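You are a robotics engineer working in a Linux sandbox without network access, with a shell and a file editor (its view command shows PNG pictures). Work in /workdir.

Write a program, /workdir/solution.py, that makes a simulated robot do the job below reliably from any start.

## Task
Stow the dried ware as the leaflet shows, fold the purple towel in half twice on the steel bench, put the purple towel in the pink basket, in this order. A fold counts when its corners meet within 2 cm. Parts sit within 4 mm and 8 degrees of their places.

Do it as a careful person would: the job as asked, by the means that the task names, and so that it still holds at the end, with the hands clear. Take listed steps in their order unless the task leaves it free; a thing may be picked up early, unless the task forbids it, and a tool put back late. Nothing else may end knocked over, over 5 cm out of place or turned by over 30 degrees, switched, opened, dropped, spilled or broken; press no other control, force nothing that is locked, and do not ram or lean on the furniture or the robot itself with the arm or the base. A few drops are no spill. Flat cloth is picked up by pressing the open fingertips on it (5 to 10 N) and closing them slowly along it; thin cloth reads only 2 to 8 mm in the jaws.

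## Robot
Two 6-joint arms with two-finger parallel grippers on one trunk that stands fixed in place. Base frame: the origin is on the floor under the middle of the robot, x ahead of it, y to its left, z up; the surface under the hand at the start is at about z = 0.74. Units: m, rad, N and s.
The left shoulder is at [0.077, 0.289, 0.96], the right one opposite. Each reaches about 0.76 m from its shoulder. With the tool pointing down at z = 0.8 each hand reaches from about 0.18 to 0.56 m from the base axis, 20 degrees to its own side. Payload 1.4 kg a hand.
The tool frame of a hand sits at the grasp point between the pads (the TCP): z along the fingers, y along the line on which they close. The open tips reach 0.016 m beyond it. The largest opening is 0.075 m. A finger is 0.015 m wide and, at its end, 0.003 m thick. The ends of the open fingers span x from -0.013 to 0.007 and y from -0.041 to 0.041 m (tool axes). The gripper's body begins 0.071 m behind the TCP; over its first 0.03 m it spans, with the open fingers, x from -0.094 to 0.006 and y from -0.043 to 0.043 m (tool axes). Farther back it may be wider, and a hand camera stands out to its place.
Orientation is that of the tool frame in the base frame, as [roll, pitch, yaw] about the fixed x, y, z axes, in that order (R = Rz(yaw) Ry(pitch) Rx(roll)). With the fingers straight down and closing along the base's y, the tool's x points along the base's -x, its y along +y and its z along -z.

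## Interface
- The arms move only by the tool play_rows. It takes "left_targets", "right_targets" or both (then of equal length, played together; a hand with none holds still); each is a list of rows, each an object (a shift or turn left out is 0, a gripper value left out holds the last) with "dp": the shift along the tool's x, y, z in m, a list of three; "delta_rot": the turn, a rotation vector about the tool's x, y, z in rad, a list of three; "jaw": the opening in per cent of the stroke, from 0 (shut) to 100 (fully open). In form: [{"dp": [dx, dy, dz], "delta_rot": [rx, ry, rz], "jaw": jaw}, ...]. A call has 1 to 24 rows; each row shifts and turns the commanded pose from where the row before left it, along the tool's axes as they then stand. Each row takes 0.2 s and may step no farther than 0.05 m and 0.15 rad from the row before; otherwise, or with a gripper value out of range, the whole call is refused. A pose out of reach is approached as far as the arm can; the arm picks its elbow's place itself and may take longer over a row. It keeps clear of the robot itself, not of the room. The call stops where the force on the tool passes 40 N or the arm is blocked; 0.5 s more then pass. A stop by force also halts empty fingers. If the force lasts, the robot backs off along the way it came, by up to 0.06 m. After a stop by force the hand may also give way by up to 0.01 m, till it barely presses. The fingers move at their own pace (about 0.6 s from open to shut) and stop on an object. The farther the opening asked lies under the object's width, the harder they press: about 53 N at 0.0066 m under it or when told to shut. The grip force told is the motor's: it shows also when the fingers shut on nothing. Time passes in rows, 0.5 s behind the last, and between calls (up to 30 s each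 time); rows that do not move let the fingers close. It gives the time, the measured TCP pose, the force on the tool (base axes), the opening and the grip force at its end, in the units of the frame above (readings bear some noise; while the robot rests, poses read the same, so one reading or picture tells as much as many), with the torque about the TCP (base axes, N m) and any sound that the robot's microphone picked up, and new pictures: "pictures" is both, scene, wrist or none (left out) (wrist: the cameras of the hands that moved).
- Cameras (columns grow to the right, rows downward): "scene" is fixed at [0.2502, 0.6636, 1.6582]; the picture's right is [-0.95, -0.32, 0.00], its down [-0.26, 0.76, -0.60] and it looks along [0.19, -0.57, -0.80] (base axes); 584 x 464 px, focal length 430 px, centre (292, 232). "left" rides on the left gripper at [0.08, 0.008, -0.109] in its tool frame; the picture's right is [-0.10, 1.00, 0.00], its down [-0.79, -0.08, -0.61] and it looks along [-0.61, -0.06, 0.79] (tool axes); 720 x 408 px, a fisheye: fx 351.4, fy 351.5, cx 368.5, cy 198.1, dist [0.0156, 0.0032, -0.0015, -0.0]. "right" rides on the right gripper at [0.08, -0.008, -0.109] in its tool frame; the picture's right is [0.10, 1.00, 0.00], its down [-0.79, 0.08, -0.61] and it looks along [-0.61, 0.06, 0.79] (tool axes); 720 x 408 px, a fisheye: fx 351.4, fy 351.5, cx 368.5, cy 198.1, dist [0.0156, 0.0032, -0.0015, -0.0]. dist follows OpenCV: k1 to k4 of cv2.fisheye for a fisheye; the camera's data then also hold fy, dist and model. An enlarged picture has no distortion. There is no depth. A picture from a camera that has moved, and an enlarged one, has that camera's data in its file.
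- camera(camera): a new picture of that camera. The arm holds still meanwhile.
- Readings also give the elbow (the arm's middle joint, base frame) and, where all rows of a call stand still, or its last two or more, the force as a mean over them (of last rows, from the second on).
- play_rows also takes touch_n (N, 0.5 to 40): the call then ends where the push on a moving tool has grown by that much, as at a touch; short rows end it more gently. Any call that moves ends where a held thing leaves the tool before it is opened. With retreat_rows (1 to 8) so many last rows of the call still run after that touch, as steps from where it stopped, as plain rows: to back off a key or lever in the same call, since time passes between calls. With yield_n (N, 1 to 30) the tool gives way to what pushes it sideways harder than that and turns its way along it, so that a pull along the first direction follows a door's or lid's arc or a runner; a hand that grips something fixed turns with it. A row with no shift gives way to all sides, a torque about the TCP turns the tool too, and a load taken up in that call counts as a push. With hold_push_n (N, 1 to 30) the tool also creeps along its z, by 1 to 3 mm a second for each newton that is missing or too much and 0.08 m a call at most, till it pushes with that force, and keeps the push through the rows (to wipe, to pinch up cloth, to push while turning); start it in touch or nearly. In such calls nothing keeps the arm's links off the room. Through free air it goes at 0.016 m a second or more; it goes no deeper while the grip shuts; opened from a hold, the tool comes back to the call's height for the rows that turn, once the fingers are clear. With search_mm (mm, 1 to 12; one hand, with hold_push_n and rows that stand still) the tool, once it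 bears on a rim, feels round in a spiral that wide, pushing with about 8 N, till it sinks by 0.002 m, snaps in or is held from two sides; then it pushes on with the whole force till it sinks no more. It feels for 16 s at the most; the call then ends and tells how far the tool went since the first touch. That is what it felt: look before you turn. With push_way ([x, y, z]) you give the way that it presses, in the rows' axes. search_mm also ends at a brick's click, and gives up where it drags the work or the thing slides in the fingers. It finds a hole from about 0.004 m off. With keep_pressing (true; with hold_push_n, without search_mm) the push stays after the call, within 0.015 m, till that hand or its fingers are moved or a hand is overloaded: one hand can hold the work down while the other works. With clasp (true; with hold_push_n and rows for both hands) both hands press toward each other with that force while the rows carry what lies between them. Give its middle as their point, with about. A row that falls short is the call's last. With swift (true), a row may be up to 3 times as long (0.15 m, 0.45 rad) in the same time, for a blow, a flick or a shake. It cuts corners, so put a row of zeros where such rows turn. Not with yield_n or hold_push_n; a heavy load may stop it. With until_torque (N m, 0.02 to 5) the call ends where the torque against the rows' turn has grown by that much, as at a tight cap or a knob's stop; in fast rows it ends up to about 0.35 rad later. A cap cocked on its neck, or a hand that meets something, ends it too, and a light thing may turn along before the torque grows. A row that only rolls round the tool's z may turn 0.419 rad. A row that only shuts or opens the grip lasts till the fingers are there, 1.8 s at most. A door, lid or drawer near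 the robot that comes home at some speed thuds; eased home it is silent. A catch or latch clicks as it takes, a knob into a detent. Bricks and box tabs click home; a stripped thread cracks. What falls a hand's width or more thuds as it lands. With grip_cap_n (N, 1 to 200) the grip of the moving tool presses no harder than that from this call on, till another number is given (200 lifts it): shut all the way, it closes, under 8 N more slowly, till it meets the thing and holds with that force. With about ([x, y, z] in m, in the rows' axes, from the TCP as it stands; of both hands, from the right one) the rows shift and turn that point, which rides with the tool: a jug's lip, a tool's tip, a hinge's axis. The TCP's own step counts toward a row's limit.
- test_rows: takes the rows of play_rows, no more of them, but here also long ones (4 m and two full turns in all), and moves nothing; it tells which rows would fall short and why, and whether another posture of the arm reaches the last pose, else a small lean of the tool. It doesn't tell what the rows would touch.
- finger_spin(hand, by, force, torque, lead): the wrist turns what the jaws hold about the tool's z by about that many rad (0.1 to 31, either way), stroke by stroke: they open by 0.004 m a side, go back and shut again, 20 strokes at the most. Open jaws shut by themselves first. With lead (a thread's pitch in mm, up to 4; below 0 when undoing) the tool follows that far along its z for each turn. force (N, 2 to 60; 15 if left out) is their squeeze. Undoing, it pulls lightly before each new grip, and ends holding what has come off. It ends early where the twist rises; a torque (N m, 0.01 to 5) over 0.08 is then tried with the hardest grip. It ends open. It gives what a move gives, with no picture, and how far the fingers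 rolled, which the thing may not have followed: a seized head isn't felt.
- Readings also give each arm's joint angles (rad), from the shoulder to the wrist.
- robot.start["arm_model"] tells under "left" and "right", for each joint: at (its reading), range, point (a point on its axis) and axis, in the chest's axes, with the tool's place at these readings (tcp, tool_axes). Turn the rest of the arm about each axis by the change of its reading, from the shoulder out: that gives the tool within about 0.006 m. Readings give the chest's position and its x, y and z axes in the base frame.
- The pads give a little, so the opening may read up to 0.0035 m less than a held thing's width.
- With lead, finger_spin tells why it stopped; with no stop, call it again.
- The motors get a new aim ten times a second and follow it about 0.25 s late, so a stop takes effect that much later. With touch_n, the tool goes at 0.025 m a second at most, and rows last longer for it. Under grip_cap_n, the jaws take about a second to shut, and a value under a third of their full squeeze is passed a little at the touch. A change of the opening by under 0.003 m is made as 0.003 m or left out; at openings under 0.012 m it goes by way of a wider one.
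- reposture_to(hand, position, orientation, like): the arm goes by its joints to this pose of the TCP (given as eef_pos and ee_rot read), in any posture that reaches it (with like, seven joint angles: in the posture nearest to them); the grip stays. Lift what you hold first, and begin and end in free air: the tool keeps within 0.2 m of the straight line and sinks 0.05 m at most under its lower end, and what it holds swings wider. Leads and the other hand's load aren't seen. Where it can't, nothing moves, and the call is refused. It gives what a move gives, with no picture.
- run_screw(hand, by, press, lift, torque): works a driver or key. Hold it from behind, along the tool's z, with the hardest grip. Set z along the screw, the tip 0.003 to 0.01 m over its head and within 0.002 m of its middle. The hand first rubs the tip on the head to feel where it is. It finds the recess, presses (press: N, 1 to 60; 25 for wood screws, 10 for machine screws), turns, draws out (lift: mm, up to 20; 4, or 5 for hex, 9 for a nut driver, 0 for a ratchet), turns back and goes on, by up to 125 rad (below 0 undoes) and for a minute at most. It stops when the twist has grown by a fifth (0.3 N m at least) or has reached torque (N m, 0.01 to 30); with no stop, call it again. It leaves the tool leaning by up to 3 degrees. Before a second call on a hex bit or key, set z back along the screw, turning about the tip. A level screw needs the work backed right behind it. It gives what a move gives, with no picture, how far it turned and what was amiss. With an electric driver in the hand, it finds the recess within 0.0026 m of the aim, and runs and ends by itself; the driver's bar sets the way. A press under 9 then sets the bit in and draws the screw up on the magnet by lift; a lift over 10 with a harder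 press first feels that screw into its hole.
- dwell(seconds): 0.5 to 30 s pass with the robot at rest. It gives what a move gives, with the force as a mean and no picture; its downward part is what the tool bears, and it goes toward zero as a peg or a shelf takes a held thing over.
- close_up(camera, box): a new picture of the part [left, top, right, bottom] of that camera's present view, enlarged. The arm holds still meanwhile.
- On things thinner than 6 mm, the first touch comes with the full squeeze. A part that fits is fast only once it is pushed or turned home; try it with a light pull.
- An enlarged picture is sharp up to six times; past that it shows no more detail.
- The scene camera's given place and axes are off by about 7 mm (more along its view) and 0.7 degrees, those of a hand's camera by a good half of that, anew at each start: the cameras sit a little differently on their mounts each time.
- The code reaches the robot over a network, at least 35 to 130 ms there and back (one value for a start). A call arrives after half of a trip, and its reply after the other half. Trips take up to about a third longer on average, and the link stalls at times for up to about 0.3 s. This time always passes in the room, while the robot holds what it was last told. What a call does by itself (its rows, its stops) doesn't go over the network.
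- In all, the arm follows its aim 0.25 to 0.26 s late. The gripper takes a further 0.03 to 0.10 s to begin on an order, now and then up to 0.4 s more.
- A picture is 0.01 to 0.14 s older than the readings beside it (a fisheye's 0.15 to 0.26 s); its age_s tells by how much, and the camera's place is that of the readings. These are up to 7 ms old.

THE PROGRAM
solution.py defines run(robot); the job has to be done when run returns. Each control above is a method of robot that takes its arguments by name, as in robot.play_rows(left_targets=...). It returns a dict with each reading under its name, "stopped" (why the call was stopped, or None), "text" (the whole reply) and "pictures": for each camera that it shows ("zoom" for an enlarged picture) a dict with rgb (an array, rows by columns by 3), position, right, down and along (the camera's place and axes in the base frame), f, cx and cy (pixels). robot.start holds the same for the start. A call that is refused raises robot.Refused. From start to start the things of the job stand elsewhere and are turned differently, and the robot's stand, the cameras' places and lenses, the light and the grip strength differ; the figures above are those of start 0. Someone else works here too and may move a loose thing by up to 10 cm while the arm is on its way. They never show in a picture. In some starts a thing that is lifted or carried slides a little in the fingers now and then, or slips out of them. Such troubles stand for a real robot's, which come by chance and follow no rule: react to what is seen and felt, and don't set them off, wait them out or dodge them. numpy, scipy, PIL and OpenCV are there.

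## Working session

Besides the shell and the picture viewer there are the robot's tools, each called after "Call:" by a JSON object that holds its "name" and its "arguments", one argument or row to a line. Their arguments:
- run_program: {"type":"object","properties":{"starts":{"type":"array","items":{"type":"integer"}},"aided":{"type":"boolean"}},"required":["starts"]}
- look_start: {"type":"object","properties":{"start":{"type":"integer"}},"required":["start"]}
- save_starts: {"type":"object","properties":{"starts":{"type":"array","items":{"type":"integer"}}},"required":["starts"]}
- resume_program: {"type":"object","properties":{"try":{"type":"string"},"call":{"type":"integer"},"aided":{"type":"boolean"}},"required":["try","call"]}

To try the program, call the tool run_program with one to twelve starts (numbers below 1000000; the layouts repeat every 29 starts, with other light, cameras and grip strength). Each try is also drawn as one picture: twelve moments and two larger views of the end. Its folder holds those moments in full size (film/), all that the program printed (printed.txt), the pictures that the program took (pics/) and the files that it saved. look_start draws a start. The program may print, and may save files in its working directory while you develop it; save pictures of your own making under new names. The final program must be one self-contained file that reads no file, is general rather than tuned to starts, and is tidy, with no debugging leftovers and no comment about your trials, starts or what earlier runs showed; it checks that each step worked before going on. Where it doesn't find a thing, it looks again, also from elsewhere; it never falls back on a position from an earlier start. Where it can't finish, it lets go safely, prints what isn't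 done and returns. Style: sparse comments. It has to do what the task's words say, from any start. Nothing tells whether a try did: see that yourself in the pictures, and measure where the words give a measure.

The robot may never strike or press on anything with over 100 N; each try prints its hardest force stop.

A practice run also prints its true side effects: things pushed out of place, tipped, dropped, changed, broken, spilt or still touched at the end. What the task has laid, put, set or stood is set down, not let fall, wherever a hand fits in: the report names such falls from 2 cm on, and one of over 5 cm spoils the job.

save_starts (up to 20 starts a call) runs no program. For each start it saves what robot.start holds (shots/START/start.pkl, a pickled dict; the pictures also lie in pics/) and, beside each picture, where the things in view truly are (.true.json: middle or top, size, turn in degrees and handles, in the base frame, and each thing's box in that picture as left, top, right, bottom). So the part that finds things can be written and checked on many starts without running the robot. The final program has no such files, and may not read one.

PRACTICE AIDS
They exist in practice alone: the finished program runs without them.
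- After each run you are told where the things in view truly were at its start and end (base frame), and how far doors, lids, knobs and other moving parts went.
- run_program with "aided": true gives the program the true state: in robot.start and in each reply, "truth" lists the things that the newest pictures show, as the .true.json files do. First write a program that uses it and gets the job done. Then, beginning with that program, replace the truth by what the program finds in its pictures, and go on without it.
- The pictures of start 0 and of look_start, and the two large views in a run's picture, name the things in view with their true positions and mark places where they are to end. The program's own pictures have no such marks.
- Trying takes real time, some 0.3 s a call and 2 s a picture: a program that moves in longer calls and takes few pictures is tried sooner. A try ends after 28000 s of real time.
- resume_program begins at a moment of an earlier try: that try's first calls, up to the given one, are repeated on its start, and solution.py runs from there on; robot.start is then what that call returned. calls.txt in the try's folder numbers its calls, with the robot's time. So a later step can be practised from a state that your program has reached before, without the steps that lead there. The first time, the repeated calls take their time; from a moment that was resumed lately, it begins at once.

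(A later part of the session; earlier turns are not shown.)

```bash
cd /workdir; ls; wc -l src/*.py e*.py
```

```text
__pycache__
basin_cases.pkl
basin_views.pkl
cal1.py
cal2.py
cal3.py
cal4.py
cals.pkl
e.py
e1.py
e2.py
e3.py
e4.py
e5.py
e5lib.py
kin.py
lad.py
ladle.npy
last.sh
mk.sh
mkroom.py
mont.py
off.py
old_g_towel.py
pics
runs
shots
solution.py
src
start0
t1.py
t10.py
t11.py
t11b.py
t12.py
t13.py
t14.py
t15.py
t16.py
t17.py
t18.py
t19.py
t2.py
t20.py
t21.py
t22.py
t23.py
t24.py
t25.py
t26.py
t27.py
t28.py
t29.py
t3.py
t30.py
t31.py
t32.py
t33.py
t34.py
t35.py
t4.py
t5.py
t6.py
t7.py
t8.py
t9.py
tl.sh
v
v009_0.pkl
v009_1.pkl
v009_21.pkl
v009_3.pkl
var
   177 src/a_core.py
   206 src/b_arm.py
   427 src/c_sight.py
   243 src/d_room.py
   105 src/dev.py
   400 src/e_ware.py
   334 src/f_ladles.py
    79 src/g_shape.py
   331 src/g_towel.py
    55 src/x0.py
    16 e.py
    17 e1.py
     9 e2.py
    14 e3.py
    21 e4.py
    50 e5.py
    35 e5lib.py
  2519 total
```

```bash
cd /workdir; cat src/a_core.py src/b_arm.py
```

```text
"""Stows the ware on its stand, folds the towel twice and puts it in the basket."""
from contextlib import suppress
from itertools import product

import cv2
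import numpy as np
from scipy import ndimage
from scipy.optimize import least_squares
from scipy.spatial.transform import Rotation

BENCH = 0.74
TIP = 0.016
OPEN = 0.075
BOWLS, LADLES = 6, 3
UP = np.array([0.0, 0.0, 1.0])


class GiveUp(Exception):
    """A step cannot be finished."""


    """An attempt went wrong; it may work after a new look."""


def vec(*a):
    return np.array(a, float)


def at(p, z):
    return vec(p[0], p[1], z)


def unit(v):
    v = np.asarray(v, float)
    return v / (np.linalg.norm(v, axis=-1, keepdims=True) + 1e-12)


def dist(a, b):
    return float(np.hypot(a[0] - b[0], a[1] - b[1]))


def heading(deg):
    return vec(np.cos(np.radians(deg)), np.sin(np.radians(deg)), 0)


def bearing(v):
    return float(np.degrees(np.arctan2(v[1], v[0])))


def wrap(deg):
    return (deg + 180) % 360 - 180


def turn(v):
    return cv2.Rodrigues(np.asarray(v, float).reshape(3, 1))[0]


def turn_of(R):
    return Rotation.from_matrix(R).as_rotvec()


def about(axis, deg):
    return turn(unit(axis) * np.radians(deg))


def tool(az=0.0, tilt=0.0, roll=0.0):
    """Tool axes: fingers leaning by tilt from straight down toward az, then rolled."""
    return about(UP, az) @ about((0, 1, 0), -tilt) @ about(UP, roll) @ np.diag([-1.0, 1.0, -1.0])


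class Chain:
    """An arm's geometry; angles are the six real joints."""

    AXIS_AT = np.array([[0.06, 0, 0], [0.08, 0, 0], [0.08, 0, 0.264],
                        [0.325, 0, 0.324], [0.399, 0, 0.324], [0.434, 0, 0.324]])
    TCP_AT = vec(0.5653, 0, 0.28)
    TCP_AXES = np.array([[0, 0, 1.0], [0, 1, 0], [-1, 0, 0]])
    ZERO = vec(0, 0, np.pi / 2, 0, np.pi / 2, 0)
    MASSES = ((1.3, vec(0.08, 0, 0.13)), (0.9, vec(0.2, 0, 0.315)), (0.45, vec(0.38, 0, 0.35)),
              (0.4, vec(0.42, 0, 0.325)), (0.7, vec(0.49, 0, 0.31)))

    def __init__(self, side, start):
        self.sign = s = 1 if side == "left" else -1
        self.origin = np.round(start["chest position"], 3) + vec(0, 0.3 * s, 0)
        self.axes = np.array([[0, 0, -s], [0, 1, 0], [0, 1, 0], [0, 1, 0], [0, 0, s], [-s, 0, 0]], float)
        self.range = np.delete(np.array(start["arm_model"][side]["range"]), 2, axis=0)

    def frames(self, q):
        R, t, out = np.eye(3), self.origin, []
        for point, axis, angle in zip(self.AXIS_AT, self.axes, q - self.ZERO):
            r = turn(axis * angle)
            t, R = t + R @ (point - r @ point), R @ r
            out.append((t, R))
        return out

    def pose(self, q):
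        t, R = self.frames(q)[-1]
        return t + R @ self.TCP_AT, R @ self.TCP_AXES

    def load(self, q, burden=0.0):
        """Torque of the arm's weight and a mass in its hand at each joint."""
        frames, torque = self.frames(q), np.zeros(6)
        mass, moment = burden, burden * (frames[5][0] + frames[5][1] @ self.TCP_AT)
        for i in range(5, 0, -1):
            (t, R), (m, centre) = frames[i], self.MASSES[i - 1]
            mass, moment = mass + m, moment + m * (t + R @ centre)
            lever, axis = moment - mass * (t + R @ self.AXIS_AT[i]), R @ self.axes[i]
            torque[i] = 9.81 * (axis[1] * lever[0] - axis[0] * lever[1])
        return torque

    def solve(self, p, R):
        """Joint angles for a pose, and how far (rad) the elbow is from straight; below 0: out of reach."""
        w = p - 0.1663 * R[:, 2] - 0.044 * R[:, 0] - self.origin - self.AXIS_AT[0]
        az = np.arctan2(w[1], w[0])
        out, side = vec(np.cos(az), np.sin(az), 0), vec(-np.sin(az), np.cos(az), 0)
        z = R[:, 2]
        yaw, pitch = np.arcsin(np.clip(z @ side, -1, 1)), np.arctan2(-z[2], z @ out)
        r, h = w @ out - 0.074 * np.cos(pitch) - 0.02, w[2] + 0.074 * np.sin(pitch)
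        a, b, d = 0.264, 0.2522, np.hypot(r, h)
        shoulder = np.pi / 2 - np.arctan2(h, r) - np.arccos(np.clip((a * a + d * d - b * b) / (2 * a * d), -1, 1))
        elbow = np.pi + 0.2402 - np.arccos(np.clip((a * a + b * b - d * d) / (2 * a * b), -1, 1))
        x0 = -(out * np.sin(pitch) + UP * np.cos(pitch))
        roll = np.arctan2(R[:, 0] @ np.cross(z, x0), R[:, 0] @ x0)
        q = vec(-self.sign * az, shoulder, elbow, pitch - shoulder - elbow + np.pi / 2,
                np.pi / 2 + self.sign * yaw, -self.sign * roll)
        return q, 12 * (a + b - d)


class Camera:
    """A picture with the place and axes (right, down, along) it was taken from."""

    def __init__(self, data, p=None, R=None):
        self.data, self.rgb = data, data["rgb"]
        self.p = np.array(data["position"], float) if p is None else p
        if R is None:
            u, _, v = np.linalg.svd(np.c_[data["right"], data["down"], data["along"]])
            R = u @ v
        self.R = R
        self.f = vec(data["f"], data.get("fy", data["f"]))
        self.centre = vec(data["cx"], data["cy"])
        self.dist = data.get("dist")
        self.size = vec(*self.rgb.shape[1::-1])

    def _bend(self, t):
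        k, t2 = self.dist, t * t
        return t * (1 + t2 * (k[0] + t2 * (k[1] + t2 * (k[2] + t2 * k[3]))))

    def project(self, points):
        d = (np.asarray(points, float) - self.p) @ self.R
        if self.dist is None:
            return self.centre + self.f * d[..., :2] / np.maximum(d[..., 2:], 1e-4)
        r = np.hypot(d[..., :1], d[..., 1:2]) + 1e-12
        return self.centre + self.f * d[..., :2] / r * self._bend(np.arctan2(r, d[..., 2:]))

    def rays(self, pixels):
        m = (np.asarray(pixels, float) - self.centre) / self.f
        if self.dist is None:
            return unit(np.concatenate([m, np.ones_like(m[..., :1])], -1)) @ self.R.T
        t = r = np.hypot(m[..., :1], m[..., 1:]) + 1e-12
        for _ in range(6):
            t = t + r - self._bend(t)
        return np.concatenate([m / r * np.sin(t), np.cos(t)], -1) @ self.R.T

    def on_level(self, pixels, z):
        d = self.rays(pixels)
        return self.p + d * ((z - self.p[2]) / np.minimum(d[..., 2:], -1e-3))

    def sees(self, pixels, margin=3):
        return np.all((pixels > margin) & (pixels < self.size - margin), axis=-1)


def sample(image, pixels):
    flat = np.asarray(pixels, np.float32).reshape(-1, 2)
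    grid = np.r_[flat, np.zeros((-len(flat) % 512 or 512, 2), np.float32)].reshape(-1, 512, 2) - 0.5
    out = cv2.remap(image, grid[..., 0], grid[..., 1], cv2.INTER_LINEAR, borderMode=cv2.BORDER_REPLICATE)
    return out.reshape((-1,) + image.shape[2:])[:len(flat)].reshape(np.shape(pixels)[:-1] + image.shape[2:])


class Arm:
    """One arm. All poses given to it and read from it are true ones, by its calibration."""

    # Joint offsets, shift and lean of the foot, shift and turn of the camera on its mount, sag per N m.
    MEAN = np.radians(np.r_[0, -0.4, np.zeros(8), -0.7, np.zeros(6), 0.075, 0.14, 0.45])
    SPREAD = np.r_[[0.01, 0.017, 0.017, 0.05, 0.04, 0.06], [0.015] * 3, [0.005] * 2, [0.004] * 3, [0.005] * 3,
                   np.radians([0.03, 0.06, 0.2])]

    def __init__(self, robot, side):
        self.robot, self.side = robot, side
        self.chain = Chain(side, robot.start)
        self.sign = self.chain.sign
        self.foot = self.chain.origin + Chain.AXIS_AT[0]
        self.x, self.mean, self.spread = self.MEAN.copy(), self.MEAN, self.SPREAD
        self.slack = np.zeros(6)
        self.burden = 0.0
        self.reply = robot.start
        self.aim = self.read_pose()
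        cam = Camera(robot.start["pictures"][side])
        self.mount = self.aim[1].T @ (cam.p - self.aim[0]), self.aim[1].T @ cam.R

    def read_pose(self):
        return (np.array(self.reply[self.side + "_eef_pos"], float),
                Rotation.from_euler("xyz", self.reply[self.side + "_ee_rot"]).as_matrix())

    @property
    def q(self):
        return np.delete(np.array(self.reply[self.side + "_joint angles"], float), 2)

    @property
    def gap(self):
        return self.reply[self.side + "_finger_gap"]

    @property
    def force(self):
        return np.array(self.reply[self.side + "_force"], float)

    @property
    def pose(self):
        return self.true_pose(self.q)

    @property
    def p(self):
        return self.pose[0]

    @property
    def R(self):
        return self.pose[1]

    def bent(self, load, slack):
        return self.x[:6] + np.r_[0, self.x[17:20], 0, 0] * load + slack

    def lean(self):
        return turn(np.r_[self.x[9:11], 0])

    def placed(self, p, R):
        """From the chain's frame to the room."""
        lean = self.lean()
        return self.foot + self.x[6:9] + (p - self.foot) @ lean.T, lean @ R

    def true_pose(self, q):
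        return self.placed(*self.chain.pose(q + self.bent(self.chain.load(q, self.burden), self.slack)))

    def camera_in_hand(self):
        return self.mount[0] + self.x[11:14], turn(self.x[14:17]) @ self.mount[1]

    def solve(self, p, R):
        """Motor angles for a true pose, and the room (rad) left to the limits."""
        lean = self.lean()
        q, stretch = self.chain.solve(self.foot + (p - self.foot - self.x[6:9]) @ lean, lean.T @ R)
        q = q - self.bent(self.chain.load(q, self.burden), self.slack)
        return q, min((q - self.chain.range[:, 0]).min(), (self.chain.range[:, 1] - q).min(), stretch)

    def spare(self, p, R):
        return self.solve(p, R)[1]

    def goal(self):
        """The true pose that the present command stands for."""
        return self.true_pose(self.chain.solve(*self.aim)[0])

    def azimuth(self, p):
        return bearing(np.asarray(p, float)[:2] - self.foot[:2])

    def leaned(self, p, R, spare=0.03):
        """The pose, leaned outward no more than its reach needs."""
        axis = np.cross(heading(self.azimuth(p)), UP)
        for lean in range(0, 50, 2):
            if self.spare(p, about(axis, lean) @ R) > spare:
                return p, about(axis, lean) @ R
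        raise Again(f"the {self.side} hand cannot reach {np.round(p, 3)}")

    def midway(self, a, b):
        """The pose halfway between two, turned the way round that the wrist can go."""
        return (a[0] + b[0]) / 2, self.true_pose((self.solve(*a)[0] + self.solve(*b)[0]) / 2)[1]

    def row_to(self, aim, jaw=None):
        (p0, R0), (p1, R1) = self.aim, aim
        self.aim = aim
        row = {"dp": (R0.T @ (p1 - p0)).tolist(), "delta_rot": turn_of(R0.T @ R1).tolist()}
        if jaw is not None:
            row["jaw"] = float(np.clip(jaw / OPEN * 100, 0, 100))
        return row


def steps_between(a, b, step, angle):
    return max(1, int(np.ceil(max(np.linalg.norm(b[0] - a[0]) / step,
                                  np.linalg.norm(turn_of(a[1].T @ b[1])) / angle) - 1e-6)))


def blend(a, b, t):
    return a[0] + (b[0] - a[0]) * t, a[1] @ turn(turn_of(a[1].T @ b[1]) * t)


class Robot:
    """Both arms; plays paths of true poses."""

    def __init__(self, robot):
        self.robot = robot
        self.left, self.right = self.arms = Arm(robot, "left"), Arm(robot, "right")
        self.reply = robot.start

    def take(self, reply):
        self.reply = self.left.reply = self.right.reply = reply
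        return reply

    def play(self, rows, **options):
        """rows: {arm: list}. Tells whether it ended at a touch that was asked for; other stops raise Again."""
        count = len(next(iter(rows.values())))
        size = int(np.ceil(count / np.ceil(count / 24)))
        for i in range(0, count, size):
            reply = self.take(self.robot.play_rows(
                **{arm.side + "_targets": r[i:i + size] for arm, r in rows.items()}, **options))
            stopped = reply["stopped"] or ("out of reach" if "hand out of reach" in reply["text"] else None)
            if stopped:
                for arm in rows:
                    arm.aim = arm.read_pose()
                if "as much as was asked" in stopped:
                    return True
                raise Again(stopped)
        for arm in rows:
            if "hold_push_n" in options or np.linalg.norm(arm.read_pose()[0] - arm.aim[0]) > 0.02:
                arm.aim = arm.read_pose()
        return False

    def aims(self, paths, step, angle):
        """Commands along paths {arm: [(p, R), ...]} of equal length; R None keeps the axes."""
        now, aims = {arm: arm.goal() for arm in paths}, []
        for legs in zip(*paths.values()):
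            to = {arm: (np.asarray(p, float), now[arm][1] if R is None else R) for arm, (p, R) in zip(paths, legs)}
            stages = [to]
            if any(np.linalg.norm(turn_of(now[arm][1].T @ to[arm][1])) > 1.6 for arm in paths):
                stages = [{arm: arm.midway(now[arm], to[arm]) for arm in paths}, to]
            for to in stages:
                n = max(steps_between(now[arm], to[arm], step, angle) for arm in paths)
                aims += [{arm: arm.chain.pose(arm.solve(*arm.leaned(*blend(now[arm], to[arm], (i + 1) / n)))[0])
                          for arm in paths} for i in range(n)]
                now = to
        return aims

    def can(self, paths):
        """Whether the arms can follow these paths without meeting the trunk or each other."""
        kept = {arm: arm.aim for arm in paths}
        try:
            aims = self.aims(paths, 0.035, 0.12)
            aims = aims[::-1][::int(np.ceil(len(aims) / 24))][::-1]
            rows = {arm.side + "_targets": [arm.row_to(aim[arm]) for aim in aims] for arm in paths}
            return "fall short" not in self.robot.test_rows(**rows)["text"]
        except (Again, self.robot.Refused):
            return False
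        finally:
            for arm in paths:
                arm.aim = kept[arm]

    def move(self, paths, step=0.035, angle=0.12, jaw=None, rest=0, **options):
        rows = {arm: [] for arm in paths}
        for aims in self.aims(paths, step, angle):
            n = max(steps_between(arm.aim, aim, 0.049, 0.147) for arm, aim in aims.items())
            for arm, aim in aims.items():
                rows[arm] += [arm.row_to(blend(arm.aim, aim, 1 / (n - i)), jaw) for i in range(n)]
        for arm in paths:
            rows[arm] += [{}] * rest
        return self.play(rows, **options)

    def go(self, arm, p, R=None, **options):
        return self.move({arm: [(p, R)]}, **options)

    def shift(self, arm, by, **options):
        return self.go(arm, arm.goal()[0] + by, **options)

    def trim(self, arm, p, R, within=0.001, tries=3):
        """Corrects the command till the soft joints have brought the hand to a pose."""
        for _ in range(tries):
            (at_p, at_R), (aim_p, aim_R) = arm.pose, arm.goal()
            if np.linalg.norm(p - at_p) < within and np.linalg.norm(turn_of(R @ at_R.T)) < 0.02:
                break
            self.go(arm, aim_p + p - at_p, R @ at_R.T @ aim_R, step=0.01, rest=1)

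    def grip(self, arms, gap, rows=1, by=0 * UP, **options):
        """Brings the jaws to a gap, in so many even rows, while the hands shift by a little."""
        return self.play({arm: [arm.row_to((arm.aim[0] + arm.aim[1] @ arm.R.T @ by / rows, arm.aim[1]), g)
                                for g in np.linspace(arm.gap, gap, rows + 1)[1:]] for arm in arms}, **options)

    def dwell(self, seconds=0.5):
        return self.take(self.robot.dwell(seconds=seconds))
```

```bash
cd /workdir; cat src/g_towel.py; cat e3.py
```

```text
CORNER_GAP, EDGE_GAP = 0.035, 0.05
HANG, BASKET_RIM, BASKET_FLOOR = 0.295, BENCH + 0.032, BENCH + 0.004


def tips(p, R):
    """The hand's pose that has the lower edge of the fingertips at p."""
    return p - R @ vec(np.clip(-0.025 * R[2, 0], -0.004, 0.004), 0, TIP), R


def trunk_gap(p, R):
    return hand_points(p, R, 0.03)[1][:, 0].min() - 0.185


def awkward(arm, p, R):
    """How ill a place of the fingertips suits an arm: above 3 it cannot be taken."""
    pose = tips(p, R)
    spare = arm.spare(*pose)
    return max(0, 0.3 - spare) + 9 * (spare < 0.08) - 150 * min(0, trunk_gap(*pose))


class Pinch:
    """A pinch across the hem, by a corner; the hem runs along, the side edge inward."""

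    def __init__(self, arm, corner, inward, along, swing, lean):
        along = unit(along + np.cross(inward, UP) * np.sign(np.cross(inward, UP) @ along))
        inward = unit(inward - along * (inward @ along))
        self.arm, self.swing, self.lean = arm, swing, lean
        self.p, self.R = at(corner, BENCH + 0.002) + 0.0125 * inward + 0.014 * along, tool(bearing(along) + swing, lean)
        # Where on the cloth the inner finger takes hold.
        inner = self.p - corner + about(UP, swing) @ inward * CORNER_GAP / 2
        self.depth, self.margin = inner @ inward, inner @ along
        self.cost = awkward(arm, self.p, self.R) + (swing / 35) ** 2 + abs(lean - 12) / 50


class Hem:
    """Two neighbouring corners; the left hand is for the first."""

    def __init__(self, shape, first, second):
        self.shape, self.corners = shape, (first, second)
        self.middle, chord = (first.p + second.p) / 2, first.p - second.p
        self.yaw = wrap(bearing(chord) - 90)
        length = (second.index - first.index) % len(shape.outline) * Shape.CELL
        self.doubt = (first.doubt + second.doubt + abs(length - SIDE) / 0.03 + abs(self.yaw) / 150
                      + 9 * (not 0.15 < np.linalg.norm(chord) < SIDE + 0.012))

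    def pinches(self, arms, middle=None, spin=0.0, leans=(12, 2, 22)):
        """The best pinch for each hand, as the hem lies or after a slide."""
        R, middle = about(UP, spin), self.middle if middle is None else middle
        return [min((Pinch(arm, middle + R @ (c.p - self.middle), *(R @ e for e in (c.back, c.forth)[::arm.sign]), swing, lean)
                     for swing in range(-30, 31, 10) for lean in leans), key=lambda pinch: pinch.cost)
                for arm, c in zip(arms, self.corners)]


class Cloth(Job):
    """Looking at cloth, and pinching, carrying and sliding it."""

    def __init__(self, room):
        super().__init__(room)
        middle = room.stand.point(0, -0.124, 0)
        self.far, self.lane = middle[0] - 0.125, float(np.clip(-0.09, middle[1] - 0.075, middle[1] + 0.075))
        self.last_seen = at(np.median(room.cloth, axis=0) if len(room.cloth) else (self.far - 0.15, self.lane), BENCH)

    def overlook(self, place):
        """Both hands look at a place, from its two sides."""
        paths = {}
        for arm in self.body.arms:
            p = vec(np.clip(place[0] + 0.04, 0.3, self.far - 0.03), np.clip(place[1], -0.3, 0.15) + 0.2 * arm.sign, 0.96)
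            paths[arm] = [arm.leaned(at(arm.p, max(arm.p[2], 0.9)), arm.R), arm.leaned(p, tool(-45 * arm.sign), 0.1)]
        self.body.move({arm: path[:1] for arm, path in paths.items()})
        self.body.move({arm: path[1:] for arm, path in paths.items()}, jaw=0, rest=3)
        return [self.room.look(arm) for arm in self.body.arms]

    def see(self):
        """The towel's whole outline."""
        sweep = [vec(x, self.lane + y, BENCH) for y in (0, 0.25, -0.25) for x in (0.3, self.far)]
        for place in [self.last_seen, *sweep]:
            views = []
            with suppress(Again):
                for _ in range(3):
                    views += self.overlook(place)
                    shape = Shape(views, place)
                    if shape.sure.mean() > 0.97:
                        self.last_seen = shape.middle
                        keep('see', self, views, shape)
                        return shape
                    place = shape.outline[~shape.sure].mean(0)
        raise GiveUp("the towel was not found")

    def corner_near(self, views, p, within):
        corner = min(Shape(views, p).corners(), key=lambda c: dist(c.p, p) + 0.005 * c.doubt, default=None)
        keep('corner', self, views, Shape(views, p))
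        if corner is None or dist(corner.p, p) > within:
            raise Again("a corner is not where it should be")
        return corner

    def hover(self, places, gap):
        """places: {arm: (fingertips' place, axes)}. Brings the open hands near them, and looks."""
        poses = {arm: tips(p + 0.03 * UP - 0.04 * R[:, 2], R) for arm, (p, R) in places.items()}
        self.body.move({arm: [arm.leaned(at(p, 0.88), R, 0.1), (p, R)] for arm, (p, R) in poses.items()}, jaw=gap, rest=3)
        return [self.room.look(arm) for arm in places]

    def press(self, places, thick, push):
        """Sets the open fingertips on the cloth; gives the options that keep them pressed."""
        body, poses = self.body, {arm: tips(p + (0.012 + thick) * UP, R) for arm, (p, R) in places.items()}
        body.move({arm: [pose] for arm, pose in poses.items()}, step=0.02, rest=1)
        for arm, pose in poses.items():
            body.trim(arm, *pose, 0.0015, 1)
        body.move({arm: [(arm.goal()[0] - (0.012 + 0.7 * thick) * UP, None)] for arm in poses}, step=0.005)
        options = {"hold_push_n": push, "push_way": unit(sum(-R[2] for _, R in places.values())).tolist()}
        body.play({arm: [{}] * 4 for arm in poses}, **options)
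        return options

    def pinch(self, places, thick=0.0, push=6, drift=0 * UP):
        """Presses, and closes the fingers slowly along the cloth; the hand follows by drift per metre of gap."""
        options = self.press(places, thick, push)
        for _ in range(4):
            gap = max(arm.gap for arm in places)
            with suppress(Again):
                self.body.grip(list(places), 0, int(gap / 0.004) + 1, drift * gap, **options)
                break
        tlog('pinched', self.body.reply, self.room)

    def held_at(self, arm, p, R):
        """The pose with the fingertips at p, leaned no more than reach and trunk need."""
        poses = (tips(p, about(ASIDE, tilt) @ R) for tilt in range(0, 41, 4))
        pose = next((pose for pose in poses if trunk_gap(*pose) > 0), tips(p, R))
        for _ in range(2):
            pose = tips(p, arm.leaned(*pose, 0.07)[1])
        return pose

    def carry(self, paths, exact=False, **options):
        """paths: {arm: [(fingertips' place, axes), ...]}."""
        paths = {arm: [self.held_at(arm, *pose) for pose in path] for arm, path in paths.items()}
        self.body.move(paths, **{"step": 0.02, "jaw": 0, "rest": 1, **options})
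        if exact: tlog('  carried', self.body.reply, self.room)
        if min(arm.gap for arm in paths) < 0.0008:
            raise Again("the towel is not in the fingers")
        for arm in paths if exact else ():
            self.body.trim(arm, *paths[arm][-1], 0.002, 1)

    def let_go(self, arms, gap, by, sweep=0 * UP):
        """Opens while the hands shift, so that the held edge has room to fall, and lifts them."""
        self.body.grip(arms, gap, 8, by)
        tlog('  opened', self.body.reply, self.room)
        self.body.move({arm: [(arm.goal()[0] + sweep + 0.003 * UP, None), (arm.goal()[0] + sweep + 0.05 * UP, None)]
                        for arm in arms}, step=0.01)

    def slide(self, start, end, spin):
        """Presses the open fingertips on the towel, and moves and turns it on the bench."""
        start, end = at(start, BENCH + 0.003), at(end, BENCH + 0.003)
        cost, arm, facing, lean = min(
            ((awkward(arm, start, tool(facing, lean)) + awkward(arm, end, tool(facing + spin, lean)) + lean / 100, arm, facing, lean)
             for arm in self.body.arms for facing in range(-135, 136, 15) for lean in (0, 12, 24)), key=lambda way: way[0])
        log('slide', start, end, spin, cost, arm.side, facing, lean)
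        if cost > 3:
            raise Again("the towel is out of reach")
        self.park(self.other(arm))
        self.travel(arm, *tips(start + 0.07 * UP, tool(facing, lean)), jaw=OPEN)
        options = self.press({arm: (start, tool(facing, lean))}, 0.0, 5)
        tlog('  pressed', self.body.reply, self.room)
        self.body.go(arm, at(tips(end, tool(facing + spin, lean))[0], arm.goal()[0][2]), tool(facing + spin, lean), step=0.01, angle=0.06, rest=1, **options)
        self.body.shift(arm, 0.07 * UP, step=0.015)
        self.last_seen = end


class Folding(Cloth):
    """Spreads and folds the towel, and puts it in the basket."""

    def hem_of(self, shape):
        corners = [c for c in shape.corners() if c.doubt < 1.5]
        hem = min((Hem(shape, a, b) for a, b in product(corners, corners) if a is not b), key=lambda h: h.doubt, default=None)
        log('   hems', sorted(round(float(Hem(shape, a, b).doubt), 2) for a, b in product(corners, corners) if a is not b)[:3])
        return hem if hem and hem.doubt < 4 else None

    def arrange(self, hem):
        """Slides the towel to where both hands can take its hem."""
        places = [(vec(x, self.lane + y, BENCH), spin) for x in (0.3, 0.32) for y in (-0.03, 0, 0.03)
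                  for spin in np.arange(-30, 31, 10) - hem.yaw]
        middle, spin = min(places, key=lambda o: sum(p.cost for p in hem.pinches(self.body.arms, *o, (12,)))
                           + 2 * dist(o[0], hem.middle) + abs(o[1]) / 200)
        end = middle + about(UP, spin) @ (hem.shape.middle - hem.middle)
        self.slide(hem.shape.middle, end, np.clip(spin, -90, 90))

    def lay_out(self, pinches):
        """Hangs the towel by its hem and lays half of it down; gives the two corners that lie."""
        hang = {p.arm: (vec(self.far, self.lane + (SIDE / 2 - p.margin - 0.001) * p.arm.sign, BENCH + HANG),
                        tool(-90 * p.arm.sign + np.clip(p.swing, -10, 10), 15)) for p in pinches}
        self.carry({p.arm: [(p.p + 0.01 * UP, p.R), (p.p + 0.03 * UP, p.R)] for p in pinches}, step=0.01)
        self.carry({p.arm: [(p.p + vec(0.03, 0, 0.07), p.R), (at((p.p + top) / 2, 0.93), blend((top, p.R), (top, R), 0.5)[1])]
                    for p, (top, R) in zip(pinches, hang.values())}, step=0.025, rest=0)
        for _ in range(2):
            self.carry({arm: [(top - 0.04 * AHEAD, R), (top, R)] for arm, (top, R) in hang.items()}, step=0.025, rest=5)
            self.carry({arm: [(at(top, BENCH + 0.006) + vec(-0.252 * np.sin(t), 0, 0.25 * np.cos(t)), R)
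                              for t in np.radians([8, 22, 36, 50, 64])] for arm, (top, R) in hang.items()}, rest=3)
            views = [self.room.snap(arm) for arm in hang]
            with suppress(Again):
                a, b = (self.corner_near(views, vec(self.far - 0.065, self.lane + SIDE / 2 * arm.sign, BENCH), 0.06) for arm in hang)
                log('   far', a.p, b.p, round(a.doubt, 2), round(b.doubt, 2), dist(a.p, b.p))
                if abs(dist(a.p, b.p) - SIDE) < 0.01 and max(a.doubt, b.doubt) < 1.3:
                    return a.p, b.p
        raise Again("the towel does not lie flat")

    def first_fold(self, hem):
        arms, pinches = self.body.arms, hem.pinches(self.body.arms)
        log('   pinches', [(p.swing, p.lean, round(float(p.cost), 2)) for p in pinches])
        if max(p.cost for p in pinches) > 0.8:
            return self.arrange(hem)
        views = self.hover({p.arm: (p.p, p.R) for p in pinches}, CORNER_GAP)
        for view, corner in zip(views, hem.corners):
            seen = self.corner_near([view], corner.p, 0.012).p
            log('   hover', ((seen - corner.p) * 1e3).round(1))
            corner.p = (corner.p + seen) / 2
        pinches = hem.pinches(arms)
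        self.pinch({p.arm: (p.p, p.R) for p in pinches})
        ends = self.lay_out(pinches)
        side = unit(ends[0] - ends[1])
        way, paths = np.cross(side, UP), {}
        for p, end in zip(pinches, ends):
            end = at(end, BENCH + TUNE.get('z1', 0.014)) - (p.depth - TUNE.get('x1', 0.005)) * way - p.margin * p.arm.sign * side
            paths[p.arm] = [(end - 0.108 * (1 - np.sin(t)) * way + 0.078 * np.cos(t) * UP, p.arm.R) for t in np.radians([0, 25, 50, 70, 90])]
        self.carry(paths, True)
        self.let_go(arms, TUNE['g1'], TUNE['b1'] * way, TUNE['s1'] * way)
        self.last_seen = (ends[0] + ends[1]) / 2 - SIDE / 4 * way

    def second_fold(self, shape):
        """The right hand folds the left end over the right one."""
        arm, (middle, axes, _) = self.body.right, shape.box()
        across = axes[:, 0] * -np.sign(axes[1, 0])
        way, corners = np.cross(UP, across), shape.corners()
        left, right = (min(corners, key=lambda c: dist(c.p, middle + SIDE / 4 * way + s * SIDE / 2 * across)).p for s in (-1, 1))
        EDGE_GAP, AL, R0, R1 = TUNE['gap'], TUNE['al'], TUNE['r0'], TUNE['r1']
        start = at(left, BENCH + 0.003) - AL * way + (EDGE_GAP / 2 + TUNE['in']) * across
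        rolled = lambda roll: about(-way, roll) @ tool(bearing(way), 34)
        log('   fold2', left, right, bearing(way), awkward(arm, start, rolled(R0)))
        self.park(self.other(arm))
        view, = self.hover({arm: (start, rolled(R0))}, EDGE_GAP)
        seen = self.corner_near([view], left, 0.025).p
        log('   hover', ((seen - left) * 1e3).round(1))
        if abs((seen - left) @ across) > 0.008:
            raise Again("the towel was moved")
        self.pinch({arm: (start, rolled(R0))}, 0.005, 8, TUNE['dr'] * across)
        start, end = at(arm.p + TIP * arm.R[:, 2], BENCH), at(right, BENCH + TUNE['z2']) - AL * way - (EDGE_GAP + TUNE['in'] + TUNE['y2']) * across
        arc = [(start + (end - start) * (1 - np.cos(t)) / 2 + 0.095 * np.sin(t) * UP, rolled(R0 + (R1 - R0) * t / np.pi))
               for t in np.radians([15, 35, 60, 90, 120, 145, 165, 180])]
        self.carry({arm: arc[:4]}, step=0.015, rest=3)
        with suppress(Again):
            log('   target', ((self.corner_near([self.room.snap(arm)], right, 0.04).p - right) * 1e3).round(1))
        self.carry({arm: arc[4:]}, True, step=0.013)
        self.let_go([arm], TUNE['g2'], TUNE['b2'] * across + TUNE['u2'] * UP, TUNE['s2'] * across)
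        self.last_seen = middle + SIDE / 4 * across

    def folds_in(self, shape):
        """How often the outline says that the towel is folded in half."""
        _, _, (long, short) = shape.box()
        log('   box', shape.box()[0], round(bearing(shape.box()[1][:, 0])), long, short, 'fill %.3f' % (shape.area / long / short))
        if shape.area < 0.9 * long * short or abs(short - 0.139) > 0.012:
            return 0
        return 1 if abs(long - SIDE) < 0.015 else 2 if long < 0.155 else 0

    def find_basket(self):
        """The basket's middle, and the heading of its sides."""
        arm = self.body.left
        for x, y in product((0.03, -0.15), (0.22, 0.05, 0.35)):
            place, views = self.room.stand.point(x, y, BASKET_RIM - BENCH), []
            with suppress(Again):
                for aside in (0, 15, -15):
                    views += filter(None, [self.view_of(arm, place, aside, 0.4)])
                    shape = Shape(views, place, pink, BASKET_RIM)
                    place, axes, sides = shape.box()
                    keep('basket', self, views, shape)
                    log('   basket', place, bearing(axes[:, 0]), sides, shape.sure.mean())
                    if shape.sure.mean() > 0.8 and sides[1] > 0.18:
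                        return place, (bearing(axes[:, 0]) + 45) % 90 - 45
        raise GiveUp("the basket was not found")

    def stow(self, shape, basket, heading_there):
        """Takes the folded towel by a pleat across its middle, and sets it down in the basket."""
        arm, body, (middle, axes, _) = self.body.left, self.body, shape.box()
        facing, start, end = bearing(axes[:, 0]) % 90 - 180, at(middle, BENCH + 0.008), at(basket, BASKET_FLOOR + 0.01)
        facing += 90 * (facing < -135)
        lean = min(range(24, 46, 2), key=lambda t: awkward(arm, start, tool(facing, t)) + awkward(arm, end, tool(heading_there, t)) + t / 30)
        R, there = tool(facing, lean), tool(heading_there, lean)
        log('   stow', start, facing, lean, awkward(arm, start, R), awkward(arm, end, there))
        self.park(self.other(arm))
        self.hover({arm: (start, R)}, OPEN)
        self.pinch({arm: (start, R)}, 0.01, 8)
        high, lane = BENCH + 0.095, min(start[0], self.far - 0.08)
        self.carry({arm: [(start + 0.02 * UP, R), (at(start, high), R)]}, step=0.012)
        if TUNE.get('dry'):
            end, there = at(vec(lane, self.lane, 0), BENCH + 0.01), tool(-45, lean)
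            self.carry({arm: [(at(end, high), there)]}, angle=0.08)
        else:
            self.carry({arm: [(vec(lane, (start[1] + end[1]) / 2, high), tool((facing + heading_there) / 2, lean)),
                              (vec(end[0] - 0.16, end[1], high), there), (at(end, high), there)]}, angle=0.08, rest=3)
        self.carry({arm: [(end, there)]}, True, step=0.01)
        body.grip([arm], OPEN, 12)
        body.move({arm: [(arm.goal()[0] + 0.03 * UP, None), (arm.goal()[0] + 0.06 * UP - 0.04 * there[:, 2], None)]}, step=0.01)
        self.last_seen = end

    def put_down(self):
        """After a mishap: lowers what is in the fingers, and lets go."""
        arms = [arm for arm in self.body.arms if 0.0008 < arm.gap < 0.015]
        for arm in self.body.arms:
            arm.aim = arm.read_pose()
        if arms:
            with suppress(Again):
                self.carry({arm: [(vec(max(arm.p[0] - 0.7 * (arm.p[2] - BENCH), 0.26), arm.p[1], BENCH + 0.012), arm.R)] for arm in arms})
        with suppress(Again):
            self.let_go([arm for arm in self.body.arms if arm.p[2] < 0.9] or self.body.arms, 0.04, 0.003 * UP)

    def run(self):
        basket = (vec(.68, .3, 0), 0) if TUNE.get('dry') else self.find_basket()
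        for _ in range(TUNE.get('tries', 14)):
            shape = self.see()
            folds = self.folds_in(shape)
            try:
                if folds == 2:
                    return TUNE.get('nostow') or self.stow(shape, *basket)
                if folds == 1:
                    self.second_fold(shape)
                    if TUNE.get('nostow'): return
                elif hem := self.hem_of(shape):
                    self.first_fold(hem)
                else:
                    break
            except Again as why:
                log('   AGAIN', why)
                self.put_down()
        raise GiveUp("the towel could not be folded")
def run(robot):
  robot=Tape(robot); T0=time.time(); TUNE.update(dry=1,tries=5,nostow=1); V=variant('e34')
  TUNE.update([dict(g1=.045,b1=.021,s1=0,z1=.012),dict(g1=.045,b1=.021,s1=0,z1=.017),dict(g1=.035,b1=.016,s1=.005,z1=.012),dict(g1=.035,b1=.005,s1=0,z1=.014)][V%4])
  TUNE.update({'al':.03,'y2':-.005,'s2':0})
  TUNE.update([{'gap':.045,'in':-.004,'r0':4,'dr':0},{'gap':.035,'in':.009,'r0':0,'dr':0},{'gap':.04,'in':-.003,'r0':4,'dr':-.2},{'gap':.045,'in':.007,'r0':0,'dr':0}][V%4])
  TUNE.update([dict(r1=0,z2=.02,g2=.055,b2=.025,u2=0),dict(r1=-25,z2=.022,g2=.05,b2=.02,u2=.01,s2=.01)][V//4%2])
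  log(V,TUNE)
  try:
    b=Robot(robot); room=Room(b); room.survey(); job=Folding(room)
    for c in robot.calls: towel(c[2],room)
    room.sxy=STANDXY[0]; checkpoint('room',robot,room)
    job.run(); job.folds_in(job.see())
  except (Again,GiveUp) as e: log('END',e,b.reply['text'][b.reply['text'].find('hand out')-6:][:200])
  finally: log('wall',time.time()-T0,'cpu',time.process_time()); robot.save(); pickle.dump(SHOTS,open('shots.pkl','wb'))
```

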